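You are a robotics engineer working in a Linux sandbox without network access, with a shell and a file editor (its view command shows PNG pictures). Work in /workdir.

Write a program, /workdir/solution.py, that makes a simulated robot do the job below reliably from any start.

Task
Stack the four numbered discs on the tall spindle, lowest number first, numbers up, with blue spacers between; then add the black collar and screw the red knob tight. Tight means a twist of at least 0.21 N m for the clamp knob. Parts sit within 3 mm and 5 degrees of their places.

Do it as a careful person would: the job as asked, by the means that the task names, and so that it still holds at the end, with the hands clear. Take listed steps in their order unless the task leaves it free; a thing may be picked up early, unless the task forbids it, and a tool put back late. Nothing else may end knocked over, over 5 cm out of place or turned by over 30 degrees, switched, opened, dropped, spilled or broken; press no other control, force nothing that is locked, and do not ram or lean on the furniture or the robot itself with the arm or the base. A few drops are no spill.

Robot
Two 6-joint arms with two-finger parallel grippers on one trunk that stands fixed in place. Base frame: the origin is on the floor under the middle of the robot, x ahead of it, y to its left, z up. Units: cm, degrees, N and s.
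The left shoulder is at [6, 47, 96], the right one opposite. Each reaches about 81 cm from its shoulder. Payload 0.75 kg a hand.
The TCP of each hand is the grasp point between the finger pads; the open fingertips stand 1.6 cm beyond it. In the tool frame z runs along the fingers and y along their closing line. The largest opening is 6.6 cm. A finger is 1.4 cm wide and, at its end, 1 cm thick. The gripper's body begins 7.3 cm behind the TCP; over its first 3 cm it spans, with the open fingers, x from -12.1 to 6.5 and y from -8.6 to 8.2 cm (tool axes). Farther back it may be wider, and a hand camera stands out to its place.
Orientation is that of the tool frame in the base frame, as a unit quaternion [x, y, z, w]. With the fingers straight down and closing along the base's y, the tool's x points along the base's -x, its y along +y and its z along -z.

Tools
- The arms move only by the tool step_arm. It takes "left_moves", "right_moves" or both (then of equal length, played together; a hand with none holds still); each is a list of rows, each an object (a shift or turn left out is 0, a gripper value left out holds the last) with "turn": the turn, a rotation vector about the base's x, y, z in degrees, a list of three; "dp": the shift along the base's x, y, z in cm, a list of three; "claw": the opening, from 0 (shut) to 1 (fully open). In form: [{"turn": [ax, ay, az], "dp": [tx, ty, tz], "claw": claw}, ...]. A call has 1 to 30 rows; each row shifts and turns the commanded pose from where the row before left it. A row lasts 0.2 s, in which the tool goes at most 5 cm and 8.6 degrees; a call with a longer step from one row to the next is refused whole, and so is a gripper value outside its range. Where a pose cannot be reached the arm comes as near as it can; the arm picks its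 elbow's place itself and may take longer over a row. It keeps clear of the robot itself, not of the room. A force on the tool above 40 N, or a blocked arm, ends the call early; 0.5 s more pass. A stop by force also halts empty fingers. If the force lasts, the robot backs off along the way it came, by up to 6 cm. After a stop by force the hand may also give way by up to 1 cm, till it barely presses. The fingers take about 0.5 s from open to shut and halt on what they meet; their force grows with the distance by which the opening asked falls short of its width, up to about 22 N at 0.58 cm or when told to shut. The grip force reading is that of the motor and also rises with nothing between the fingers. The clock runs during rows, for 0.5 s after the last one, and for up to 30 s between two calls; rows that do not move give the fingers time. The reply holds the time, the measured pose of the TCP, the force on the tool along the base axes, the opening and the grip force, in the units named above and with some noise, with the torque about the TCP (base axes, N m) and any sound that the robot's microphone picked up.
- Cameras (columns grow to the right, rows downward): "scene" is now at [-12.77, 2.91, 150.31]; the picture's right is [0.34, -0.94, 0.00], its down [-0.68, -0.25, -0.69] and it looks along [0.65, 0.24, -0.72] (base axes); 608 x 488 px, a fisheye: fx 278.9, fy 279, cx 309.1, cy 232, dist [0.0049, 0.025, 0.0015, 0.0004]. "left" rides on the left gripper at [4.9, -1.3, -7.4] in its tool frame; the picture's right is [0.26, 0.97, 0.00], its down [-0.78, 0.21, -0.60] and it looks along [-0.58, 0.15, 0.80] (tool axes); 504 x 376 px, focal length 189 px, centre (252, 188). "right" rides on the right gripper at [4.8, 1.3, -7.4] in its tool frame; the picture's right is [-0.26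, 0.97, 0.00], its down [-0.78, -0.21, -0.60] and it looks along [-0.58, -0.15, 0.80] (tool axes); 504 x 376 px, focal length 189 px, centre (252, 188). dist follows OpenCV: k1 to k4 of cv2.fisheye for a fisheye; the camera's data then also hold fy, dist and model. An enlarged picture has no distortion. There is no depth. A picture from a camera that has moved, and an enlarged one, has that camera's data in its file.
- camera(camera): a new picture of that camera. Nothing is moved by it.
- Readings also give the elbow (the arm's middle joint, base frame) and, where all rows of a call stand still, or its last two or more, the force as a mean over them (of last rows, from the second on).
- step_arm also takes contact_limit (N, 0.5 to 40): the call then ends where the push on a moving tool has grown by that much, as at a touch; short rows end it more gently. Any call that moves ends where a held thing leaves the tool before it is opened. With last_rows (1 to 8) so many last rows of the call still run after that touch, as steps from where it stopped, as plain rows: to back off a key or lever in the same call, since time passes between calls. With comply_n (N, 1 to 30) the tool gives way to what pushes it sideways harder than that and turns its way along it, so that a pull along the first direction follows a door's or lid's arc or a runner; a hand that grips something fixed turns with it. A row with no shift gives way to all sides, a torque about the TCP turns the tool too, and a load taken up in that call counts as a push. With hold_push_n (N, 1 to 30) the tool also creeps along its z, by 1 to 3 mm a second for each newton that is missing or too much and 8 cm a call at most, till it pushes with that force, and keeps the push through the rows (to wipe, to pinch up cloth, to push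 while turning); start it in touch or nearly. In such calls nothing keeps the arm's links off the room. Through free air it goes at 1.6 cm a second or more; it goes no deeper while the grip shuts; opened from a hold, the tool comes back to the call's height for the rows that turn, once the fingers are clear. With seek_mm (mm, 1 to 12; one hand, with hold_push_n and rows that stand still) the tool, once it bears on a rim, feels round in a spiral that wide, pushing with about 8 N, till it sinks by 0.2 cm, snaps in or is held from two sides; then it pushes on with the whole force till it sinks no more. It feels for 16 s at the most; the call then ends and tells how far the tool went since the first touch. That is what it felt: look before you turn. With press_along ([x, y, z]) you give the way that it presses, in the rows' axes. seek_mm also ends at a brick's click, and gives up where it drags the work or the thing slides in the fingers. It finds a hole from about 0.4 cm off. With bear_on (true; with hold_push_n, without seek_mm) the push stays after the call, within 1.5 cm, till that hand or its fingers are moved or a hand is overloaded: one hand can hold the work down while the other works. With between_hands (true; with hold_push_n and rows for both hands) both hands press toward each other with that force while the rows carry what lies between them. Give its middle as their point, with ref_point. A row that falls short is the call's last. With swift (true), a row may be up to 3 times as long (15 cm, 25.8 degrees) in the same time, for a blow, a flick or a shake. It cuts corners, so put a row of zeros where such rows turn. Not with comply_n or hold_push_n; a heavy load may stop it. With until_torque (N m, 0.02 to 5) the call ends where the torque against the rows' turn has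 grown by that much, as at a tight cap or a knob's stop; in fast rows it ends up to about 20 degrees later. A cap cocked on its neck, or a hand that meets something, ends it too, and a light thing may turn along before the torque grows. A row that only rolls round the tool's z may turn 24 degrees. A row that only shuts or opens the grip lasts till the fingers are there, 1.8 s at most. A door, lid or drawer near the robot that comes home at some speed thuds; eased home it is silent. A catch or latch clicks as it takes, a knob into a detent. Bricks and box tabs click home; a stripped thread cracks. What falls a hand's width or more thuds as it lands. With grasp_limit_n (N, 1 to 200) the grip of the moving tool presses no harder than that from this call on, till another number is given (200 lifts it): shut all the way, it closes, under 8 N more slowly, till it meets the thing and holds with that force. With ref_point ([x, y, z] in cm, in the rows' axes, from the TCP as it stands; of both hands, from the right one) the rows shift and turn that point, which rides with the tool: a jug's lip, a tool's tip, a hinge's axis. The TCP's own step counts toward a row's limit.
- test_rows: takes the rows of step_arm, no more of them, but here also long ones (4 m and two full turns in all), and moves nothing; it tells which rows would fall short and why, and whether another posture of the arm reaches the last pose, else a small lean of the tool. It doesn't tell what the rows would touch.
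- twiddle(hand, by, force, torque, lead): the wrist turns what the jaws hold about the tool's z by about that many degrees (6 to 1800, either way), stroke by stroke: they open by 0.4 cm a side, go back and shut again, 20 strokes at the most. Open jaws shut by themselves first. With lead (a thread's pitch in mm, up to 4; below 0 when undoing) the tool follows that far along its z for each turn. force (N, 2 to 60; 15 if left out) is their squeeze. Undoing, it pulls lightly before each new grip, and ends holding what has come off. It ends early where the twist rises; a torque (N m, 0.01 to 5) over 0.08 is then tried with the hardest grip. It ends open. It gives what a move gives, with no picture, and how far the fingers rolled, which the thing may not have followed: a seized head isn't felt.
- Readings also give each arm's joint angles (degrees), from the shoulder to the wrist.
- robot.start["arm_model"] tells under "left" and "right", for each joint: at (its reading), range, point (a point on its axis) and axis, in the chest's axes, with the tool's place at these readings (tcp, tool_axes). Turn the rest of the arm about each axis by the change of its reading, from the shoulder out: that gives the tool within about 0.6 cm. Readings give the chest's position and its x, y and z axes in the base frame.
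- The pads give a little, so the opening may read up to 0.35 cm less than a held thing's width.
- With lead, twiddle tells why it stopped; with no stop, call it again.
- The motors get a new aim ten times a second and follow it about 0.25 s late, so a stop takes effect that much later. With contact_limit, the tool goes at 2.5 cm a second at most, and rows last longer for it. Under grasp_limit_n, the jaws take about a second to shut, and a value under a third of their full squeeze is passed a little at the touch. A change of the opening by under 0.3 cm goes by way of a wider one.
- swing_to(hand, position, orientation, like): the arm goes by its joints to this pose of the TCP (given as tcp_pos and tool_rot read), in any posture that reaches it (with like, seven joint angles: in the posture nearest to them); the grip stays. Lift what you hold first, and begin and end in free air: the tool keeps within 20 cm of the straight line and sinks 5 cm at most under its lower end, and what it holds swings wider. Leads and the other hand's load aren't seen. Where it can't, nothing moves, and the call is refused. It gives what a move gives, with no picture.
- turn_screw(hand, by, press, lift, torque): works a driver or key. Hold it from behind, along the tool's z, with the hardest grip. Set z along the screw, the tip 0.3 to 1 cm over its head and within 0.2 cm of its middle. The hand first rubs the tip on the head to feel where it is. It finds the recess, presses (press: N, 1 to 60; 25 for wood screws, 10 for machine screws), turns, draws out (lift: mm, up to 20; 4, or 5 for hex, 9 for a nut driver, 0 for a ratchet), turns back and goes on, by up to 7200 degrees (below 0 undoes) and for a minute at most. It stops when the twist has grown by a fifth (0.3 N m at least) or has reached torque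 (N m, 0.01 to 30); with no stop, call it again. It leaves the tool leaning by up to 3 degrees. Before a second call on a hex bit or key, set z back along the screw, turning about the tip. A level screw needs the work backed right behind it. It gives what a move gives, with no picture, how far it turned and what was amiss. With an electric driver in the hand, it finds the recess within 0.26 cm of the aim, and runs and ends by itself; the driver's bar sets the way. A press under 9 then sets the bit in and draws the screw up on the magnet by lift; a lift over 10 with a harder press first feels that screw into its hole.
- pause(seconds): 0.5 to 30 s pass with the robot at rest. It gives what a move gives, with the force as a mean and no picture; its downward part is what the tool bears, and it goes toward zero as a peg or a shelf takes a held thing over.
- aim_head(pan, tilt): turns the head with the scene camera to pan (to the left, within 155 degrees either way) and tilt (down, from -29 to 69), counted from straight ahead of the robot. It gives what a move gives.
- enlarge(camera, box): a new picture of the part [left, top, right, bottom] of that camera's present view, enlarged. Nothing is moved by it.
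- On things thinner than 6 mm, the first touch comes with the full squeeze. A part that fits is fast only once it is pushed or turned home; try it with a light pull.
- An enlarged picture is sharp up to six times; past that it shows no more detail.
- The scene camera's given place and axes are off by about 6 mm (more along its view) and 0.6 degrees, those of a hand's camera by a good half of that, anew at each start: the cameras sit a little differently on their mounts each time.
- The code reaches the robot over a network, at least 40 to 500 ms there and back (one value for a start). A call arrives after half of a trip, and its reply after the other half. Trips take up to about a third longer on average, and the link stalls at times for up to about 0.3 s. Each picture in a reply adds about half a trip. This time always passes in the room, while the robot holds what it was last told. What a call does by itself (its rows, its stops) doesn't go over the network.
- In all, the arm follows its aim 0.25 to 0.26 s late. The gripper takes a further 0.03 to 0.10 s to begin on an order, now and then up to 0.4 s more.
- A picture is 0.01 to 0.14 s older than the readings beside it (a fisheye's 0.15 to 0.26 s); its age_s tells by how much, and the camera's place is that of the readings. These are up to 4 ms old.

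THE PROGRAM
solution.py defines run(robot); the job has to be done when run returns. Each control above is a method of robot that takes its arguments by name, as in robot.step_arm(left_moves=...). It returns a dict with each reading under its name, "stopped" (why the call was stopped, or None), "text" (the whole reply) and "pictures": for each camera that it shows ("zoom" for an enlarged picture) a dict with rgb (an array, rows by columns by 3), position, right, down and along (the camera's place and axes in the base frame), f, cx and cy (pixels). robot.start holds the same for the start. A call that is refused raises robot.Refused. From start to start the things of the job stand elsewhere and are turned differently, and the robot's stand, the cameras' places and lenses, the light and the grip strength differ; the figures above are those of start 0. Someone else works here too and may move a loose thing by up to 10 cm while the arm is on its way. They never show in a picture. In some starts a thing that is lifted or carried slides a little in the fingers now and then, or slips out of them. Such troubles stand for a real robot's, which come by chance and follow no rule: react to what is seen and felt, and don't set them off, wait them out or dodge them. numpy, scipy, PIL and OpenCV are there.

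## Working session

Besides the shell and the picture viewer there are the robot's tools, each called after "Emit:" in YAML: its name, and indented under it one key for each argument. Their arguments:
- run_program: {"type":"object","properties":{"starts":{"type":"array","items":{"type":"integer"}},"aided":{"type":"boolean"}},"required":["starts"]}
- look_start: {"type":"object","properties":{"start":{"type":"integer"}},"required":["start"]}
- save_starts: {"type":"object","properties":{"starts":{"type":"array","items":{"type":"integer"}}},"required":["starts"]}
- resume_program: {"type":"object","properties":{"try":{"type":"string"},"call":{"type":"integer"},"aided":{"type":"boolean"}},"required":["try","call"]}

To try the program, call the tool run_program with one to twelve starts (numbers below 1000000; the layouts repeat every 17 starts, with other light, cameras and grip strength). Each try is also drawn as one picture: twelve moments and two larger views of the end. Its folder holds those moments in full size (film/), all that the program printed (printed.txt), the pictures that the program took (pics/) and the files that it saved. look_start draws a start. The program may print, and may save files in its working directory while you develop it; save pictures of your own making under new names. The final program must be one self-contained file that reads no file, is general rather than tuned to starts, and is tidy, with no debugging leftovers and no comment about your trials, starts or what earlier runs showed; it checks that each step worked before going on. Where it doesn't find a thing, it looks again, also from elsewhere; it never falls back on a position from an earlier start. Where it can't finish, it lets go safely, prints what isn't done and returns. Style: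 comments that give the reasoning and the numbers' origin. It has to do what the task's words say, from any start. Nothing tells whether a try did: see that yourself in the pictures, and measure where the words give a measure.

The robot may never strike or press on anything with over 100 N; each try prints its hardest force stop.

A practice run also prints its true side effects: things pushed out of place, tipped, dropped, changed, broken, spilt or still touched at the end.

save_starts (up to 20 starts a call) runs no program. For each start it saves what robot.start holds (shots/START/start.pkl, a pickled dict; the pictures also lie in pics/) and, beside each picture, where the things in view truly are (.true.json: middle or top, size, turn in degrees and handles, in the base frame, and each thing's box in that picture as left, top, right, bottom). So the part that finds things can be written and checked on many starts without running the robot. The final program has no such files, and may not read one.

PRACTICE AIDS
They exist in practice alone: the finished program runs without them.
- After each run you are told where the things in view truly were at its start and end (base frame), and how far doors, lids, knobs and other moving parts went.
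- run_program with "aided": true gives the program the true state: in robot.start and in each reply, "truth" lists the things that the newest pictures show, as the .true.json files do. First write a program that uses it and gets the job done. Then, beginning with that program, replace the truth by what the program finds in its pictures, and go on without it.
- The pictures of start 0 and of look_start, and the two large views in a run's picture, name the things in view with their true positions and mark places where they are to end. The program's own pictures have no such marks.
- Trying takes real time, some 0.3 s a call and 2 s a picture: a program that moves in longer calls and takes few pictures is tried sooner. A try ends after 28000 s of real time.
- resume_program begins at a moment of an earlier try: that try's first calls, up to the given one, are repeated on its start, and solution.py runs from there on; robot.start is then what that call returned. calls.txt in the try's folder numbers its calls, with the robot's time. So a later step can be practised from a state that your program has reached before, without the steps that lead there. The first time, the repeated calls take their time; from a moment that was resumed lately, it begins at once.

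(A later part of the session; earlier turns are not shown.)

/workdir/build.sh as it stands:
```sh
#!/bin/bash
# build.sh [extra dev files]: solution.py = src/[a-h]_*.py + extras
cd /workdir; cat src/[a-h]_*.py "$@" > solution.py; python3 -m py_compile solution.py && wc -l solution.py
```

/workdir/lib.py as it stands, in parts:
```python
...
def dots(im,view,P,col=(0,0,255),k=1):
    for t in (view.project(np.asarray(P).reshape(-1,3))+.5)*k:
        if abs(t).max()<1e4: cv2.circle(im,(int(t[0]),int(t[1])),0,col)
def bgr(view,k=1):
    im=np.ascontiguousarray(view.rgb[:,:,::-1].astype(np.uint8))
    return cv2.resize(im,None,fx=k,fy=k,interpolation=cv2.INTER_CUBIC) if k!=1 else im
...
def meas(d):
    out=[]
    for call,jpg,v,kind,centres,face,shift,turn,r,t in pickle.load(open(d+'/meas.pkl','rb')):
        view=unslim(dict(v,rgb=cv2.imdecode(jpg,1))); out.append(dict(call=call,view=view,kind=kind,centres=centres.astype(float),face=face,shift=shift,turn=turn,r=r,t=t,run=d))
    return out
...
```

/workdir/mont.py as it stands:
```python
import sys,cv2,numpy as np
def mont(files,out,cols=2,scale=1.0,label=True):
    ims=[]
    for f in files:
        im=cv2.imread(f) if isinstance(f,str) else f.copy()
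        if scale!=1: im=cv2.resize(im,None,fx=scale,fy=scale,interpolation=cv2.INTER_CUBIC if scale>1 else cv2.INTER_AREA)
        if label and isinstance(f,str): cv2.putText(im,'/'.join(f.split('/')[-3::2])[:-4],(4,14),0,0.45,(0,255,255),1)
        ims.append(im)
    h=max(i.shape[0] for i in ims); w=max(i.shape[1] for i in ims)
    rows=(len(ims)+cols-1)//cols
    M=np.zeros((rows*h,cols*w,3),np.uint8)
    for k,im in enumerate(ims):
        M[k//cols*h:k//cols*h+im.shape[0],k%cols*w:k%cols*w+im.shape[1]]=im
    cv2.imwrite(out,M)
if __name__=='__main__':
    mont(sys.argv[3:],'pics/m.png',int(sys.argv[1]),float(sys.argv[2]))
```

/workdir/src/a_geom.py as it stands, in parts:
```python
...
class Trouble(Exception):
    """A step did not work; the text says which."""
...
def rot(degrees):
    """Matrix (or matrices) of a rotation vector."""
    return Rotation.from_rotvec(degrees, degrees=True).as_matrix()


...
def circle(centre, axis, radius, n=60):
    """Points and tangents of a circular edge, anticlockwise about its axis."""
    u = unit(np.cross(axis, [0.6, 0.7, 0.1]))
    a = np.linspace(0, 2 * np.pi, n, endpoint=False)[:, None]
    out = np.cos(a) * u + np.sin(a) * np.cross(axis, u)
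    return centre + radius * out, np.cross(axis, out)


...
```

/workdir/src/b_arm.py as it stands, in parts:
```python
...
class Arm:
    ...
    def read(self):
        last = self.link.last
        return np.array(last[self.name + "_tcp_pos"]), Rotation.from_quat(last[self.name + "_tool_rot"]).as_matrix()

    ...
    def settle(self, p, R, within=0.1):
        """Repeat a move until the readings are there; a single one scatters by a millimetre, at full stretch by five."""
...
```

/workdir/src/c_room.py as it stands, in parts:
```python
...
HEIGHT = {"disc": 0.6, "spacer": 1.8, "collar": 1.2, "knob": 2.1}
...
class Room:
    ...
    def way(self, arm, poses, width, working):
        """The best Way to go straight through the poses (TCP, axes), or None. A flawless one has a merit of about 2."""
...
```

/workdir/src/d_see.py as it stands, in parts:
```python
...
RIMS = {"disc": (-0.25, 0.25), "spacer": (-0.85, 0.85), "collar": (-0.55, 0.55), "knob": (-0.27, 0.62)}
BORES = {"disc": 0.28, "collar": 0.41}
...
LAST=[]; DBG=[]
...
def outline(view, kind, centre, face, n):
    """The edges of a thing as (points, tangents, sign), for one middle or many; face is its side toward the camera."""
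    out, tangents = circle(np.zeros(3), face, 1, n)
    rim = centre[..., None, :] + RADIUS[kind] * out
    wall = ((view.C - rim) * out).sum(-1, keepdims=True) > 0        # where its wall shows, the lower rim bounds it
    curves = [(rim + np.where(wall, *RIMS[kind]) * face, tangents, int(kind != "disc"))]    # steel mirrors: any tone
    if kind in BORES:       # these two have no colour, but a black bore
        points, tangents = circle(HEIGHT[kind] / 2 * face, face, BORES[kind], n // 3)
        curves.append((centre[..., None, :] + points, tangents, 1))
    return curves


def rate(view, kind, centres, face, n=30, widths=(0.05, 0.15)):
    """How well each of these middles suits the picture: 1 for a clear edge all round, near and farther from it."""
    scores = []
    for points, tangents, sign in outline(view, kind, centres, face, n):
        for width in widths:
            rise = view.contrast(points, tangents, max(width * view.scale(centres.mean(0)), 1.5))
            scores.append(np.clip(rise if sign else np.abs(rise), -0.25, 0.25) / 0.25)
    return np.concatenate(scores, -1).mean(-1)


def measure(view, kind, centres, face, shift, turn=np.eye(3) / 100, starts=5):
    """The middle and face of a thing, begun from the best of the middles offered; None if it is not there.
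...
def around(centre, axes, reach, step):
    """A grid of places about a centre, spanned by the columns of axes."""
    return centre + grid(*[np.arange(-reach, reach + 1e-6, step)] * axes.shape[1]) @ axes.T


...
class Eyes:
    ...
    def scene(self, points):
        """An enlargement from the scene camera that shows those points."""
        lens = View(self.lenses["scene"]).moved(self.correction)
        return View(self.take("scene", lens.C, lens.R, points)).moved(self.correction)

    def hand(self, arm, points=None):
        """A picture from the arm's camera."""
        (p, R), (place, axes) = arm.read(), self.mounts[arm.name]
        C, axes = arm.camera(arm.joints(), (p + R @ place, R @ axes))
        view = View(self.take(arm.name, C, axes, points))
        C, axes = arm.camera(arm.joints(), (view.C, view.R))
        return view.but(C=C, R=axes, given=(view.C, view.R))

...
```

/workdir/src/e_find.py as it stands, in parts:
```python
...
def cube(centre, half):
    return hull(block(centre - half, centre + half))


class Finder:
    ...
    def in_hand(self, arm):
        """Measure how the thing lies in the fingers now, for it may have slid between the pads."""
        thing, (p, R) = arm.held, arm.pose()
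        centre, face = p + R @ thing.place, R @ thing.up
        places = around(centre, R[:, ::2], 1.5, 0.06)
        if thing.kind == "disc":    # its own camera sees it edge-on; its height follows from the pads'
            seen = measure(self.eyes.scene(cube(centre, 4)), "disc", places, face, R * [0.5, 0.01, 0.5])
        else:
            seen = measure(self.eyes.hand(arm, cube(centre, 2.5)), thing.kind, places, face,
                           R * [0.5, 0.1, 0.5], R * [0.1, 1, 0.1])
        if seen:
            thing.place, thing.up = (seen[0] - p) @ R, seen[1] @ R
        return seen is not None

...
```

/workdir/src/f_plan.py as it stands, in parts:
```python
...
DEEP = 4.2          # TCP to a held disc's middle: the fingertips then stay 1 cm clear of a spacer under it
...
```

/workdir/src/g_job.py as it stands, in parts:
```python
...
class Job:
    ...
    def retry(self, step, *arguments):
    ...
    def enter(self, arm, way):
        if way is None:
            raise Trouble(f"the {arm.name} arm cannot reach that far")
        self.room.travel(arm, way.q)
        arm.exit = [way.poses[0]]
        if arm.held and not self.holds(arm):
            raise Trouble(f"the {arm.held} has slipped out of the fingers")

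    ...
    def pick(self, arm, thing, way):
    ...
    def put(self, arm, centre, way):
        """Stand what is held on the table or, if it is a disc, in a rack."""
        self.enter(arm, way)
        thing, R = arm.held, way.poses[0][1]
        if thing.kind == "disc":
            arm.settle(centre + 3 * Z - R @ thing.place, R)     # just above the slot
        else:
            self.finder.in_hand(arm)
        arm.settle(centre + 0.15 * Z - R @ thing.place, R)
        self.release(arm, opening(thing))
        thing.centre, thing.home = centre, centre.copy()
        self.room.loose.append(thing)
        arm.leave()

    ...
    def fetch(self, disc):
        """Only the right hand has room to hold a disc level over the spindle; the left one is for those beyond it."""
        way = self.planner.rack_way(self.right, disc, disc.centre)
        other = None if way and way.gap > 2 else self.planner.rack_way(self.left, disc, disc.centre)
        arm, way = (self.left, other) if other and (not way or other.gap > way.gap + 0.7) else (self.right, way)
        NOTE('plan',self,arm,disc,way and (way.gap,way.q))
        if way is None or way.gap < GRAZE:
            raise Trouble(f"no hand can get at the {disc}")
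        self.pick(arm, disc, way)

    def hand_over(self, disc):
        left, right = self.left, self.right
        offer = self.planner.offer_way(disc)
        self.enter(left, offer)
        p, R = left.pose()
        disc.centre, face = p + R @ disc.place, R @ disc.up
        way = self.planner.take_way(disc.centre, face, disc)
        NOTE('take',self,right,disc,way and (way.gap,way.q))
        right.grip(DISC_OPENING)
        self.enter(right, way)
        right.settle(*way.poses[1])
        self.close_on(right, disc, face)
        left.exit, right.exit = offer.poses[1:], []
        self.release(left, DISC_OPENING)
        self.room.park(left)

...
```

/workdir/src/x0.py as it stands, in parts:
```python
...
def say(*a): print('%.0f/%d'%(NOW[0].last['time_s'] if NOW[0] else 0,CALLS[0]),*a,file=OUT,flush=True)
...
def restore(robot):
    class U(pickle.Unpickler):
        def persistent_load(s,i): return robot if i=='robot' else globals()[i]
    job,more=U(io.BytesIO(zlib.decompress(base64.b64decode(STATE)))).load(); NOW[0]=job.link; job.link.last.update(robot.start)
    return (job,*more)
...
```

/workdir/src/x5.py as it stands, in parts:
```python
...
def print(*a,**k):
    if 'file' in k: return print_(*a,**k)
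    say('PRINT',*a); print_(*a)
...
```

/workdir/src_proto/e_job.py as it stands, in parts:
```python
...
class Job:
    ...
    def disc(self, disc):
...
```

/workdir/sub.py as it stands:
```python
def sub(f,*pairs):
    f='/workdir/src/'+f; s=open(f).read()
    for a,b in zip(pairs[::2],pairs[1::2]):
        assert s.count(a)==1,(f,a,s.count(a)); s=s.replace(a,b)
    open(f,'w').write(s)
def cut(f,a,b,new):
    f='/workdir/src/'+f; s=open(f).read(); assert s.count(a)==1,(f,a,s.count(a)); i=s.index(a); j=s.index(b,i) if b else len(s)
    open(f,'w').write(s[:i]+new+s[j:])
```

View /workdir/pics/m.png

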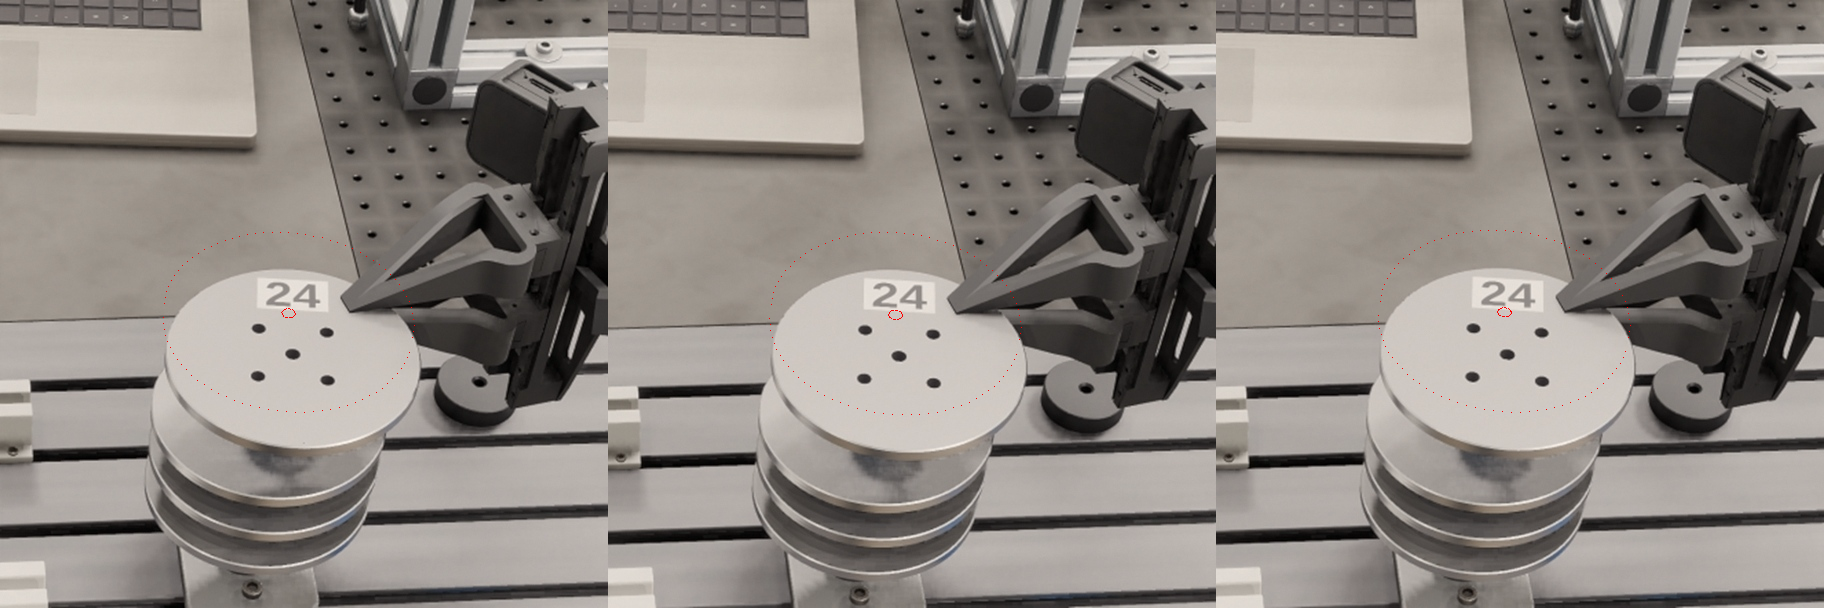

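```bash
cd /workdir && cat > s1.py <<'E'
import glob,re,numpy as np
np.set_printoptions(precision=2,suppress=True,linewidth=200)
vec=lambda l,k=0:np.array(re.findall(r'\[([^\]]*)\]',l)[k].split(),float)
for d in sorted(glob.glob('runs/02[3-9]_*')+glob.glob('runs/03*')):
    out=[];left=False;pl=None
    for l in open(d+'/log.txt'):
        if 'closed left disc' in l: left=True
        if 'closed right disc' in l: pl=vec(l); w=l.split()[5]
        if 'in_hand' in l and pl is not None:
            e=vec(l)-pl; out.append(('H' if left else 'd')+(f'{e[0]:+.1f}/{e[2]:+.1f}' if 'True' in l else 'FAIL')); pl=None; left=False
    print(d[5:],*out,w)
E
python3 s1.py; grep -h "twist" runs/027_start105/log.txt runs/027_start10[467]/log.txt | awk '{print $NF}' | sort | uniq -c | head -20
```

```text
023_start60 d-0.1/-0.1 d-0.2/+0.0 d-0.1/-0.0 d-0.3/-0.0 0.56
023_start61 d-0.3/-0.2 H-0.1/-0.2 d+0.2/-0.0 H-0.3/+0.0 0.55
023_start62 d+0.4/+0.1 d+0.1/-0.1 d-0.0/+0.0 d-0.1/-0.1 0.58
023_start63 d+0.0/-0.1 d+0.0/-0.0 d+0.0/+0.0 d-0.0/-0.1 0.57
023_start64 d-0.1/-0.0 H-0.0/+0.0 0.56
023_start65 d-0.1/+0.0 H-0.2/-0.2 d-0.0/-0.0 H-0.2/+0.1 0.58
023_start66 d-0.1/-0.1 H-0.6/-0.4 d-0.1/-0.1 H-0.4/-0.0 0.56
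023_start67 d-0.1/-0.2 d-0.1/-0.1 d-0.2/-0.1 d-0.3/-0.1 0.58
023_start68 H-0.2/+0.2 H-0.1/+0.2 H-0.4/-0.0 H-0.3/+0.0 0.54
023_start71 d+0.2/+0.1 H+0.2/+0.2 0.58
023_start72 d-0.0/-0.1 d-0.1/-0.1 d+0.1/+0.0 d-0.2/-0.1 0.57
023_start73 d-0.1/-0.0 H-0.1/+0.3 d+0.2/+0.3 H-0.2/+0.0 0.58
024_start64 d-0.0/-0.1 H+0.1/+0.0 d+0.3/+0.2 H-0.1/-0.1 0.59
024_start66 d-0.0/-0.2 H-0.6/-0.3 d-0.1/-0.1 H-0.5/-0.2 0.59
024_start68 H-0.3/+0.2 H-0.1/+0.1 H-0.4/+0.2 H-0.3/+0.1 0.55
024_start71 d-0.1/-0.1 H-0.2/+0.1 d-0.1/+0.0 H-0.3/+0.0 0.58
024_start74 d+0.2/+0.1 H-0.2/+0.2 d-0.2/-0.0 H-0.2/+0.0 0.55
024_start75 d-0.1/-0.1 d-0.1/-0.1 d-0.2/-0.1 d-0.1/-0.1 0.57
024_start76 d+0.0/-0.1 d-0.1/-0.0 d+0.0/+0.0 d-0.2/-0.1 0.6
024_start77 d+0.1/-0.0 d-0.1/-0.0 0.56
024_start78 d-0.1/-0.1 H-0.1/+0.0 d-0.1/-0.0 H-0.4/-0.0 0.59
024_start79 d-0.1/-0.2 d-0.2/-0.0 d-0.1/-0.0 d-0.1/-0.1 0.57
024_start80 d+0.0/+0.0 d+0.1/+0.2 d-0.1/+0.2 d-0.2/-0.1 0.57
024_start85 H-0.4/+0.2 H-0.4/+0.2 H-0.7/-0.3 H-0.4/+0.2 0.53
025_start68 0.53
026_start102 H-0.3/-0.1 H+0.2/+0.2 H-0.4/-0.0 H-0.4/+0.0 0.56
026_start64 d+0.0/-0.1 H-0.1/-0.0 d+0.3/-0.0 H+0.0/-0.1 0.57
026_start66 d-0.1/-0.2 H-0.3/-0.3 d-0.1/-0.1 H-0.5/-0.2 0.56
026_start77 d-0.0/-0.0 H-0.4/-0.4 d+0.1/-0.0 d+0.3/-0.2 0.57
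026_start81 d-0.1/-0.0 H-0.1/+0.2 H-0.1/+0.1 H-0.0/+0.1 0.56
026_start83 d+0.3/-0.2 H-0.1/+0.2 d-0.1/-0.1 H-0.1/+0.0 0.55
026_start87 d-0.1/-0.1 H+0.1/+0.1 d-0.1/-0.1 d-0.1/-0.2 0.53
026_start88 d+0.0/-0.1 H-0.3/+0.2 d-0.1/+0.0 H-0.3/+0.0 0.56
026_start89 d+0.8/+1.5 H+0.2/+0.3 d+0.2/-0.0 d+0.1/-0.1 0.56
026_start91 d-0.1/+0.0 H-0.2/+0.0 d+0.1/+0.0 H-0.2/+0.1 0.58
026_start92 d-0.1/+0.0 d+0.0/-0.0 d-0.1/+0.1 d-0.1/-0.2 0.56
026_start95 H-0.2/-0.0 H-0.2/-0.1 d+0.1/+0.0 H-0.3/-0.1 0.54
027_start104 d-0.1/-0.2 H-0.0/-0.0 d-0.1/-0.2 d+0.0/-0.3 0.57
027_start105 d-0.1/-0.0 H+0.8/+0.4 d+0.3/+0.2 HFAIL 0.55
027_start106 d-0.1/-0.1 H-0.3/+0.1 d+0.0/-0.1 d-0.3/-0.1 0.59
027_start107 d-0.3/+0.0 H-0.4/+0.0 d-0.1/-0.0 H-0.4/+0.0 0.55
027_start108 d-0.0/-0.1 H-0.4/-0.3 d-0.0/+0.0 H-0.2/+0.1 0.58
027_start109 d-0.0/-0.2 d+0.0/-0.1 d-0.2/-0.1 d+0.4/-0.1 0.57
027_start112 H-0.3/+0.0 H+1.7/-0.8 d+0.0/+0.1 H-0.4/-0.1 0.56
027_start115 d-0.2/-0.0 H-0.3/+0.1 H-0.2/+0.1 H-0.3/+0.0 0.55
027_start116 d-0.2/+0.0 H-0.2/-0.2 d-0.1/-0.0 H-0.3/-0.0 0.57
027_start117 d-0.2/-0.1 H-0.7/-0.5 d-0.1/-0.1 H-0.5/-0.1 0.55
027_start119 H-0.1/+0.0 H-0.1/-0.1 H-0.3/+0.1 H-0.3/-0.0 0.55
027_start92 d-0.2/-0.0 d+0.0/-0.0 d-0.0/+0.1 d-0.1/-0.2 0.62
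     16 0.0
     26 0.1
      3 0.2
```

```bash
cd /workdir && cat > e.py <<'E'
from sub import *
sub('e_find.py','''        places = around(centre, R[:, ::2], 1.5, 0.06)
        if thing.kind == "disc":    # its own camera sees it edge-on; its height follows from the pads'
            seen = measure(self.eyes.scene(cube(centre, 4)), "disc", places, face, R * [0.5, 0.01, 0.5])
        else:
            seen = measure(self.eyes.hand(arm, cube(centre, 2.5)), thing.kind, places, face,
                           R * [0.5, 0.1, 0.5], R * [0.1, 1, 0.1])
''','''        if thing.kind == "disc":    # its own camera sees it edge-on; it stays in the pads' plane, but can swing far in that
            seen = measure(self.eyes.scene(cube(centre, 6)), "disc", around(centre, R[:, ::2], 4.5, 0.08), face,
                           R * [0.5, 0.01, 0.5])
        else:
            seen = measure(self.eyes.hand(arm, cube(centre, 2.5)), thing.kind, around(centre, R[:, ::2], 1.5, 0.06), face,
                           R * [0.5, 0.1, 0.5], R * [0.1, 1, 0.1])
''')
sub('g_job.py','''            self.finder.in_hand(arm)
            R = rot(''','''            self.finder.in_hand(arm)
            if np.linalg.norm(thing.place - planned) > 1:       # the hand's way was planned with 1 cm or so to spare
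                raise Trouble(f"the {thing} has slid in the fingers")
            R = rot(''',
'''        thing, R = arm.held, way.poses[0][1]
        middle = self.room.foot''','''        thing, planned, R = arm.held, arm.held.place, way.poses[0][1]
        middle = self.room.foot''',
'''        self.enter(left, offer)
''','''        self.enter(left, offer)
        self.finder.in_hand(left)
''',
'''        arm.settle(centre + 0.15 * Z - R @ thing.place, R)
''','''        with contextlib.suppress(Trouble):      # held back on this last bit, it has come to stand early
            arm.settle(centre + 0.15 * Z - R @ thing.place, R)
''')
E
python3 e.py; cat resume.sh src/x6.py src/x7.py src/x8.py; ls runs/027_start105/*.pkl runs/027_start112/*.pkl
```

```text
#!/bin/bash
# resume.sh CKFILE dev files...
cd /workdir; ck=$1; shift; cat src/[a-h]_*.py src/x0.py "$@" > solution.py; echo "STATE='$(base64 -w0 $ck)'; CALLS[0]=$(basename $ck | cut -d_ -f2)" >> solution.py; python3 -m py_compile solution.py && wc solution.py
def yaw(job):
    r=job.link.call('camera',camera='scene'); t=[t for t in r.get('truth',[]) if 'knob' in t['name']]
    return t and (t[0]['yaw'],t[0]['foot_top_z'])
_N=NOTE
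def NOTE(tag,job,arm,thing,*v): _N(tag,job,arm,thing,*v,*([yaw(job)] if tag=='twist' else []))
def run(robot):
  try:
    job,=restore(robot); job.retry(job.tighten)
  except Exception: say(traceback.format_exc())
_stack=Job.stack
def stack(self,arm):
    global OFFERS
    thing=arm.held; way=self.planner.rod_way(arm,thing)
    for r,a in [(0,0),(0,0),(0,0),(.15,0),(.15,90),(.15,180),(.15,270),(.3,45),(.3,135),(.3,225),(.3,315),(.45,0),(.45,120),(.45,240)]:
        OFFERS=[r*heading(a)]
        try: self.thread(arm,way); ok=1
        except Trouble as e: ok=str(e)
        say('RESULT',r,a,ok,thing.place,thing.up,self.link.last[arm.name+'_contact_force'])
        p,R=arm.pose(); arm.glide(p+2*Z,R,.5,free=False); arm.exit=[]
Job.stack=stack
def run(robot):
  try:
    job,=restore(robot); STEP(job)
  except Exception: say(traceback.format_exc())
def run(robot):
    job=Job(robot); room=job.room; a=job.right
    room.park(a); room.park(job.left)
    def go(q,swing=False,rows=1):
        p,R,_=a.forward(q)
        if swing: job.link.call("swing_to",hand='right',position=p.tolist(),orientation=Rotation.from_matrix(R).as_quat().tolist(),like=np.insert(q,2,0).tolist())
        else: a.play([{"dp":(p-a.aim[0]).tolist(),"turn":rotvec(R@a.aim[1].T).tolist()}]+[{}]*(rows-1))
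        a.aim=p,R
    for q0 in ([25,35,39,10,84,-42],[25,40,28,10,84,-42],[25,15,70,10,84,-42]):
        q0=np.array(q0,float); a.swing_to(q0); mid=q0+a.lag(q0,0*q0); go(mid); say('q0',q0,'mid',mid-q0,a.pose()[0])
        for swing,j,st in ((0,2,.3),(1,2,.3),(0,1,.6)):
            say('swing',swing,'joint',j)
            for k in [0,1,2,3,4,5,4,3,2,1,0,-1,-2,-3,-4,-5,-4,-3,-2,-1,0]:
                q=mid.copy(); q[j]+=st*k; go(q,swing); say(round(st*k,1),(a.joints()-q0)[[0,1,2,4]])
runs/027_start105/ck_114_add_partspacer.pkl
runs/027_start105/ck_151_add_discdisc22.pkl
runs/027_start105/ck_193_add_partspacer.pkl
runs/027_start105/ck_227_add_discdisc23.pkl
runs/027_start105/ck_259_add_partspacer.pkl
runs/027_start105/ck_293_add_discdisc24.pkl
runs/027_start105/ck_51_add_discdisc21.pkl
runs/027_start105/meas.pkl
runs/027_start112/ck_124_add_discdisc22.pkl
runs/027_start112/ck_163_add_partspacer.pkl
runs/027_start112/ck_200_add_discdisc23.pkl
runs/027_start112/ck_232_add_partspacer.pkl
runs/027_start112/ck_263_add_discdisc24.pkl
runs/027_start112/ck_305_add_partcollar.pkl
runs/027_start112/ck_359_add_partknob.pkl
runs/027_start112/ck_407_tighten.pkl
runs/027_start112/ck_49_add_discdisc21.pkl
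runs/027_start112/ck_91_add_partspacer.pkl
runs/027_start112/meas.pkl
```

```bash
cd /workdir && cat > src/x9.py <<'E'
def run(robot):
  try:
    job,=restore(robot); d=[t for t in job.room.loose if t.kind=='disc']; d=min(d,key=lambda t:t.number); job.retry(job.add_disc,d)
  except Exception: say(traceback.format_exc())
  pickle.dump(MEAS,open('meas.pkl','wb'))
E
./resume.sh runs/027_start105/ck_293_add_discdisc24.pkl src/x5.py src/x9.py
```

```text
  1730  11097 116271 solution.py
```

Emit:
resume_program:
  try: "027_start105"
  call: 293
  aided: true

```text
start 105: the program ran to its end; ended at 595 s after 59 calls; force stops 0; side effects: none; picture: runs/028_start105/film.png
truly, at the start (base frame, cm): numbered disc middle [51.8, -1.7, 85.8], turned -90.0 degrees; spacer middle [38.5, -24.5, 80.9], turned -90.0 degrees; numbered disc middle [39.8, 11.8, 85.8], turned -90.0 degrees; spacer middle [37.4, -34.6, 80.9], turned -178.0 degrees; numbered disc middle [39.8, -1.7, 85.8], turned -90.0 degrees; spacer middle [37.3, -45.3, 80.9], turned -31.0 degrees; numbered disc middle [51.8, 11.8, 85.8], turned -90.0 degrees; clamp collar middle [53.4, -29.3, 80.6], turned 59.0 degrees; clamp knob middle [37.7, -12.7, 81.0], turned 172.0 degrees
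truly, at the end (base frame, cm): numbered disc middle [42.8, -15.5, 85.8], turned -132.0 degrees; spacer middle [42.8, -15.5, 87.0], turned -109.0 degrees; numbered disc middle [42.7, -15.5, 88.2], turned -54.0 degrees; spacer middle [42.8, -15.5, 89.4], turned -157.0 degrees; numbered disc middle [48.9, -12.2, 84.9], turned 127.0 degrees; numbered disc middle [42.8, -15.6, 92.4], turned -90.0 degrees; clamp collar middle [53.4, -29.3, 80.6], turned 59.0 degrees; clamp knob middle [42.4, -42.5, 81.0], turned 19.0 degrees
the disc 24 does not lie on the stack; trying again
the disc 24 is neither in its rack nor on the spindle; trying again
the disc 24 is neither in its rack nor on the spindle; trying again
the disc 24 is neither in its rack nor on the spindle; trying again
```

```bash
cd /workdir && cut -c1-170 runs/028_start105/log.txt | head -20; cat > v4.py <<'E'
exec(open('lib.py').read())
M=[m for m in meas(sys.argv[1]) if m['kind']==sys.argv[2] and m['call']>=int(sys.argv[3])][:int(sys.argv[4])]
ims=[]
for m in M:
    print(m['call'],m['centres'].mean(0),m['t'] and m['t']['centre'],m['r'] and m['r'][0])
    im=bgr(m['view']); 
    for P,_,_ in outline(m['view'],m['kind'],m['centres'].mean(0),m['face'],90): dots(im,m['view'],P,(0,0,255))
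    if m['r']:
        for P,_,_ in outline(m['view'],m['kind'],*m['r'],120): dots(im,m['view'],P,(0,255,0))
    ims.append(im)
mont(ims,'pics/m.png',2)
E
python3 v4.py runs/028_start105 disc 260 2
```

```text
504/296 survey collar[ 53.66 -27.72] knob[ 42.76 -40.95]
504/297 in_rack disc 24 True [ 0.   -0.05  0.  ]
504/297 plan left disc 24 (np.float64(5.2624622370704275), array([ 29.03,  35.77,  58.68,  21.5 ,  74.37, -66.25]))
520/303 closed left disc 24 0.59 [-0.03 -0.    4.24]
523/306   measure disc [ 0.57 34.    5.  ] [ 32.96  -1.13 104.97] vs guess [-0.   -1.24 -2.73] err [ 0.16  1.57 -0.43]
523/306 in_hand True [1.43 0.   6.82] [-0. -1. -0.] 0.54
523/306 take right disc 24 (np.float64(5.807011066367345), array([ 31.32,  -6.84, 102.53,  57.3 ,  61.35, -72.83]))
533/311 closed right disc 24 0.59 [ 0.08 -0.    4.19]
539/314 rod right disc 24 (np.float64(2.3474077875991695), array([  8.68,  32.01,  98.89,  92.45,  94.31, -39.09]))
544/318   measure disc [ 0.83 50.    1.  ] [ 43.4  -14.17  96.44] vs guess [ 0.53 -0.11 -0.01] err [0.2  1.63 0.04]
544/318 in_hand True [-0.43 -0.    3.94] [-0.  1.  0.] 0.59
550/323 cross right disc 24 [-0.06 -0.03  0.4 ]
551/324 step right disc 24 0.05 [ 0.07  0.03 -0.07]
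552/325 step right disc 24 -0.1 [ 0.06  0.09 -0.19]
553/326 step right disc 24 -0.25 [ 0.03  0.09 -0.5 ]
564/332   measure disc [ 0.75 51.    1.  ] [ 42.98 -13.97  92.43] vs guess [-0.02  0.03 -0.54] err [0.18 1.63 0.03]
564/332 seated None disc 24 -0.566
564/332 PRINT the disc 24 does not lie on the stack; trying again
564/335 survey collar[ 53.67 -27.72] knob[ 42.77 -40.95]
564/336 in_rack disc 24 False [-19.04 -14.51  19.22]
306 [ 32.96   0.11 107.69] [32.8, -2.7, 105.4] [ 32.96  -1.13 104.97]
318 [ 42.87 -14.06  96.46] [43.2, -15.8, 96.4] [ 43.4  -14.17  96.44]
```

View /workdir/pics/m.png

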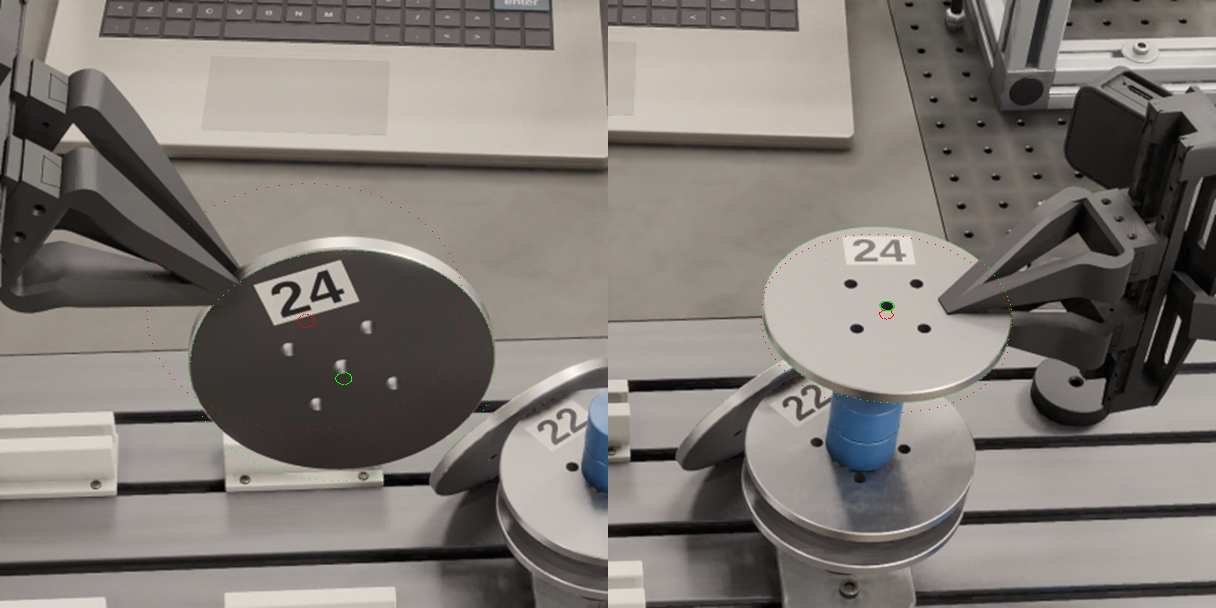

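```bash
cd /workdir && for f in $(grep -l "left the tool\|slipped" runs/02[3-7]_*/log.txt); do echo "== $f"; grep -B3 -A4 -m1 "left the tool\|slipped" $f | cut -c1-150; done; echo; grep -n -A45 "rod right knob" runs/027_start119/log.txt | cut -c1-140 | tail -75
```

```text
== runs/023_start64/log.txt
288/199 survey spacer[ 46.89 -34.2 ] knob[ 54.19 -36.  ] collar[ 55.23 -19.52]
288/199 plan right disc 23 (np.float64(2.2025857765562815), array([ 44.6 ,  48.11,  35.83,  20.36,  80.25, -42.  ]))
305/207 closed right disc 23 0.56 [-0.12  0.    4.22]
308/208 STOPPED step_arm stopped in row 8 (right hand): the held thing left the tool; the commanded pose is now the ([-0.3, 0.16, 0.07], [8.9, 9.4, 4.
309/209 PRINT the right arm stopped in row 8 (right hand): the held thing left the tool; the commanded pose is now the measured one; trying again
311/211   measure disc [0.36] None vs guess None err None
311/211 seated None disc 23 None
311/211 PRINT the disc 23 is lost; trying again
== runs/023_start71/log.txt
324/227 plan right disc 23 (np.float64(4.976776757736322), array([ 48.45,  38.17,  50.04,  11.24,  85.47, -38.69]))
341/235 closed right disc 23 0.58 [-0.19  0.    4.41]
344/236 rod right disc 23 (np.float64(2.5656743044122585), array([ 18.19,  11.84, 136.15, -44.26, -66.57, 115.72]))
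346/237 STOPPED swing_to stopped (right hand): the held thing left the tool; the commanded pose is now the measured
346/238 PRINT the right arm stopped (right hand): the held thing left the tool; the commanded pose is now the measured one; trying again
349/240   measure disc [0.23] None vs guess None err None
349/240 seated None disc 23 None
349/240 PRINT the disc 23 is lost; trying again
== runs/024_start64/log.txt
279/206 in_rack disc 23 True [0.   0.05 0.  ]
279/206 plan right disc 23 (np.float64(2.2414156960540677), array([ 44.65,  48.07,  35.88,  20.34,  80.2 , -41.94]))
295/214 closed right disc 23 0.56 [-0.16  0.    4.05]
298/215 STOPPED step_arm stopped in row 8 (right hand): the held thing left the tool; the commanded pose is now the ([-0.29, 0.19, 0.06], [10.9, 11.2,
299/216 PRINT the right arm stopped in row 8 (right hand): the held thing left the tool; the commanded pose is now the measured one; trying again
302/220 survey spacer[ 46.88 -34.19] knob[ 54.18 -36.01] collar[ 55.21 -19.46]
302/221 in_rack disc 23 True [0.  0.3 0. ]
302/221 plan right disc 23 (np.float64(2.4385557253948917), array([ 44.83,  48.88,  34.35,  20.24,  80.83, -41.55]))
== runs/027_start109/log.txt
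391/267 in_rack disc 24 True [0.  0.1 0. ]
391/267 plan right disc 24 (np.float64(4.392715565131739), array([ 47.82,  42.86,  57.99,  45.43,  48.64, -61.92]))
415/274 closed right disc 24 0.58 [ 0.25 -0.    4.31]
418/275 STOPPED step_arm stopped in row 7 (right hand): the held thing left the tool; the commanded pose is now the ([-0.22, 0.13, 0.24], [7.0, 7.1, 3
418/276 PRINT the right arm stopped in row 7 (right hand): the held thing left the tool; the commanded pose is now the measured one; trying again
421/280 survey collar[33.21  6.22] knob[ 39.44 -17.95]
421/281 in_rack disc 24 True [0.  0.1 0. ]
421/281 plan right disc 24 (np.float64(4.392715565131739), array([ 47.82,  42.86,  57.99,  45.43,  48.64, -61.92]))
== runs/027_start119/log.txt
873/536 settle right 3 [0.08 0.13 0.17] q [ 42.12  43.24  46.6   28.48  79.52 -70.92] dq [-0.   -0.17  0.55 -0.14 -0.06 -0.1 ] [-1. -1.  1.  1. -0. -1
874/537 closed right knob 3.04 [ 0.25 -0.    0.98]
880/539 twist right knob 0.15 False 127.962 0.0
890/546 STOPPED step_arm stopped in row 1 (right hand): the held thing left the tool; the commanded pose is now the ([-0.22, 0.11, 0.1], [9.8, 10.1, 4
891/547 PRINT the right arm stopped in row 1 (right hand): the held thing left the tool; the commanded pose is now the measured one; trying again
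901/550 stroke right knob 20 [ 42.12  43.07  47.15  28.34  79.46 -71.02] [ 59.43  35.49  60.74 -24.92  65.53  57.43]
913/559 closed right knob 3.05 [ 0.03 -0.    0.85]
919/561 twist right knob 0.15 False 128.08 0.0

180:615/404 rod right knob (np.float64(1.912878832014595), array([ 44.07,  34.07,  56.12,  23.19,  69.92, 129.53]))
181-619/408   measure knob [ 0.97 46.    1.  ] [41.11 -1.02 97.87] vs guess [-0.06  0.01  0.02] err [-1.69 -0.42 -0.03]
182-619/408 in_hand True [ 0.07 -0.06  0.94] [ 0.51 -0.   -0.86] 3.05
183-622/412 settle right 4 [-0.06  0.03 -0.27] q [ 43.92  34.25  60.72  24.5   65.52 127.26] dq [-0.01 -0.11 -0.32 -0.22  0.24  0.1 ] [-0.  
184-625/415 cross right knob [-0.06  0.07 -0.13]
185-626/416 step right knob 0.05 [-0.23  0.04  0.25]
186-627/417 step right knob -0.1 [-0.01  0.03 -0.08]
187-627/418 step right knob -0.25 [-0.    0.11 -0.14]
188-628/419 step right knob -0.4 [ 0.01  0.12 -0.07]
189-632/420 step right knob stir [ 0.04  0.07 -0.05]
190-635/421 step right knob stir [ 0.11  0.14 -0.06]
191-638/422 step right knob stir [0.01 0.1  0.01]
192-642/423 step right knob stir [ 0.05  0.13 -0.08]
193-643/425   measure knob [ 0.97 51.    1.  ] [41.3  -0.92 97.95] vs guess [-0.02 -0.   -0.06] err [-1.7  -0.42 -0.15]
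194-643/425 in_hand True [ 0.04 -0.07  0.99] [ 0.5  -0.   -0.87] 3.05
195-648/431 cross right knob [-0.04  0.03  0.22]
196-649/432 step right knob 0.05 [-0.08  0.01 -0.01]
197-650/433 step right knob -0.1 [0.12 0.09 0.09]
198-650/434 step right knob -0.25 [-0.02 -0.   -0.19]
199-651/435 step right knob -0.4 [-0.07  0.03 -0.3 ]
200-652/436 step right knob -0.55 [-0.17  0.07 -0.59]
201-657/440   measure knob [ 0.95 45.    1.  ] [41.27 -0.91 96.07] vs guess [0.02 0.09 0.1 ] err [-1.53 -0.41  0.07]
202-657/440 seated None knob 0.073
203-657/440 stroke right knob 20 [ 42.12  43.07  47.15  28.34  79.46 -71.02] [ 59.43  35.49  60.74 -24.92  65.53  57.43]
204-669/447 closed right knob 3.09 [ 0.07 -0.    0.88]
205-676/449 twist right knob 0.15 False 128.327 0.1
206-681/451 closed right knob 3.04 [ 0.01 -0.    0.96]
207-688/453 twist right knob 0.15 False 128.756 0.1
208-693/455 closed right knob 3.06 [-0.02 -0.    0.86]
209-701/457 twist right knob 0.15 False 128.647 0.0
210-708/461 settle right 3 [ 0.08 -0.07  0.14] q [ 42.02  43.29  46.45  28.26  80.1  -70.99] dq [ 0.1  -0.22  0.7   0.08 -0.63 -0.02] [ 1.  
211-709/462 closed right knob 3.09 [-0.01 -0.    1.07]
212-716/464 twist right knob 0.15 False 128.399 0.1
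213-724/469 settle right 4 [0.08 0.1  0.12] q [ 42.12  43.21  46.73  28.41  79.47 -71.22] dq [-0.   -0.13  0.42 -0.07 -0.    0.2 ] [ 1. -1. 
214-725/470 closed right knob 3.07 [ 0.17 -0.    0.98]
215-730/472 twist right knob 0.15 False 128.276 0.1
216-738/477 settle right 4 [ 0.06  0.08 -0.26] q [ 42.17  43.62  46.58  28.22  79.66 -70.81] dq [-0.05 -0.55  0.57  0.12 -0.2  -0.21] [ 1.  
217-739/478 closed right knob 3.04 [-0.01 -0.    0.67]
218-747/480 twist right knob 0.15 False 128.469 0.0
219-754/484 closed right knob 3.07 [-0.   -0.    0.88]
220-760/486 twist right knob 0.15 False 128.407 0.0
221-766/488 closed right knob 3.06 [-0.01 -0.    0.79]
222-772/490 twist right knob 0.15 False 128.796 0.0
223-779/494 closed right knob 3.07 [ 0.01 -0.    0.88]
224-784/496 twist right knob 0.15 False 128.782 0.0
225-791/499 closed right knob 3.02 [-0.1  -0.    0.94]
```

```bash
cd /workdir && cat > s2.py <<'E'
import glob,re,numpy as np
np.set_printoptions(precision=2,suppress=True,linewidth=200)
vec=lambda l,k=0:np.array(re.findall(r'\[([^\]]*)\]',l)[k].split(),float)
n=0
for d in sorted(glob.glob('runs/019_*')+glob.glob('runs/02[3-7]_*')+glob.glob('runs/029*')+glob.glob('runs/03*')):
    pl=None
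    for l in open(d+'/log.txt'):
        if ' closed ' in l: pl=None if 'disc' in l else vec(l); name=l.split()[:4]
        if 'in_hand' in l and pl is not None:
            e=vec(l)-pl; n+=1
            if np.linalg.norm(e)>.25 or 'False' in l: print(d[5:],*name,pl,e,l.split()[2],vec(l,1))
            pl=None
print(n)
E
python3 s2.py; grep -c "closed.*disc" runs/02[3-7]_*/log.txt | awk -F: '{s+=$2} END{print s}'
```

```text
019_start57 709/446 closed right collar [ 0.11 -0.    1.43] [0. 0. 0.] False [ 0.5   0.   -0.87]
023_start61 445/340 closed right collar [-0.01 -0.    1.37] [ 0.07 -0.02 -0.39] True [ 0.23  0.   -0.97]
023_start67 447/322 closed right collar [0.15 0.   1.4 ] [0. 0. 0.] False [ 0.26  0.   -0.97]
023_start68 524/359 closed left collar [-0.13 -0.    1.34] [0. 0. 0.] False [ 0.27 -0.   -0.96]
024_start64 458/341 closed right collar [-0.21 -0.    1.43] [-0.15 -0.1   0.31] True [ 0.29  0.01 -0.96]
024_start66 530/361 closed left knob [-0.07 -0.    0.97] [ 0.09  0.02 -0.27] True [-0.47  0.   -0.88]
024_start74 447/332 closed right collar [-0.05 -0.    1.36] [ 0.08  0.07 -0.56] True [-0.45  0.   -0.89]
024_start74 496/369 closed right knob [-0.01  0.    0.7 ] [-0.02 -0.    0.82] True [ 0.02 -0.   -1.  ]
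024_start78 548/361 closed left knob [-0.03 -0.    1.  ] [ 0.03 -0.05 -0.34] True [-0.45  0.   -0.89]
024_start85 379/269 closed right spacer [-0.04  0.    1.19] [-0.03  0.02  0.45] True [ 0.26  0.   -0.97]
026_start102 516/339 closed left collar [0.11 0.   1.35] [0. 0. 0.] False [ 0.25 -0.   -0.97]
026_start64 150/97 closed right spacer [0.13 0.   1.08] [-0.11 -0.1   0.27] True [ 0.52 -0.   -0.85]
026_start64 449/322 closed right collar [ 0.02 -0.    1.35] [-0.17 -0.09  0.27] True [ 0.53 -0.   -0.85]
026_start77 182/115 closed right spacer [-0.03 -0.    1.04] [-0.15 -0.12  0.46] True [ 0.27 -0.   -0.96]
026_start77 505/371 closed right knob [-0.12  0.    0.72] [-0.02 -0.02  0.56] True [-0.  0. -1.]
026_start89 519/347 closed right collar [-0.01 -0.    1.27] [0.11 0.01 0.51] True [-0.04  0.01 -1.  ]
026_start92 190/111 closed right spacer [0.06 0.   1.19] [-0.27  0.05  0.16] True [ 0.5   0.   -0.86]
026_start95 200/109 closed right spacer [-0.11 -0.    1.18] [-0.33 -0.07  0.43] True [ 0.53  0.   -0.85]
027_start109 179/114 closed right spacer [-0.22  0.    1.08] [ 0.16 -0.11  0.19] True [ 0.51 -0.   -0.86]
027_start109 537/342 closed right collar [0.02 0.   1.47] [-0.19  0.06  0.38] True [ 0.28 -0.   -0.96]
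027_start112 195/103 closed right spacer [-0.12 -0.    1.15] [-0.28 -0.09  0.45] True [ 0.51  0.01 -0.86]
269
267
```

```bash
cd /workdir && cat > e.py <<'E'
from sub import *
cut('d_see.py','    curves = [(rim + np.where','def rate(','''    sign = int(kind != "disc")      # steel mirrors, and can have any tone
    curves = [(rim + np.where(wall, *RIMS[kind]) * face, tangents, sign)]
    if kind in BORES:               # these two have no colour, but a bore
        points, along = circle(HEIGHT[kind] / 2 * face, face, BORES[kind], n // 3)
        curves.append((centre[..., None, :] + points, along, sign))
    if kind == "disc":              # its thin wall has two edges, which must not be mistaken for each other
        curves.append((rim + RIMS[kind][1] * face, tangents, sign))
    return curves


''')
E
python3 e.py; sed -i 's/02\[3-9\]_\*/02[6-9]_*/' p10.py; python3 p10.py disc; cat > p13.py <<'E'
exec(open('lib.py').read())
for d,c in (('runs/028_start105',306),('runs/027_start105',321)):
  for m in meas(d):
    if m['call']==c:
        F=m['face']; A=m['shift'][:,::2]/.5; t=time.time()
        r=measure(m['view'],'disc',around(m['centres'].mean(0),A,4.5,.08),F,m['shift']); print(LAST,r[0]-m['t']['centre'],time.time()-t)
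E
python3 p13.py
```

```text
('disc', 'scene-held', False) 28 acc 3 score [0.56 0.82 0.84] hits [36. 41. 46.] err []
('disc', 'scene-held', True) 94 acc 94 score [0.78 0.79 0.79] hits [38. 40. 41.] err [0.18 0.18 0.18]
('disc', 'scene-stack', True) 100 acc 100 score [0.57 0.57 0.59] hits [45. 45. 46.] err [0.18 0.18 0.18]
3
[np.float32(0.8630048), np.int64(36), 5] [0.17 1.64 0.18] 2.2567923069000244
[np.float32(0.76283866), np.int64(43), 1] [0.13 1.55 0.01] 1.1121141910552979
```

```bash
cd /workdir && cat > e.py <<'E'
from sub import *
sub('g_job.py','''        self.pick(arm, disc, way)

''','''        self.pick(arm, disc, way)
        # The fingertips reach 2.6 cm over its rim. With half of that gone it had better be gripped anew, above its rack.
        if self.finder.in_hand(arm) and np.linalg.norm(disc.place) > DEEP + 1.3:
            self.put(arm, disc.home, way)
            raise Trouble(f"the {disc} has slid nearly out of the fingers")

''')
E
python3 e.py; ./build.sh src/x0.py src/x5.py
```

```text
1731 solution.py
```

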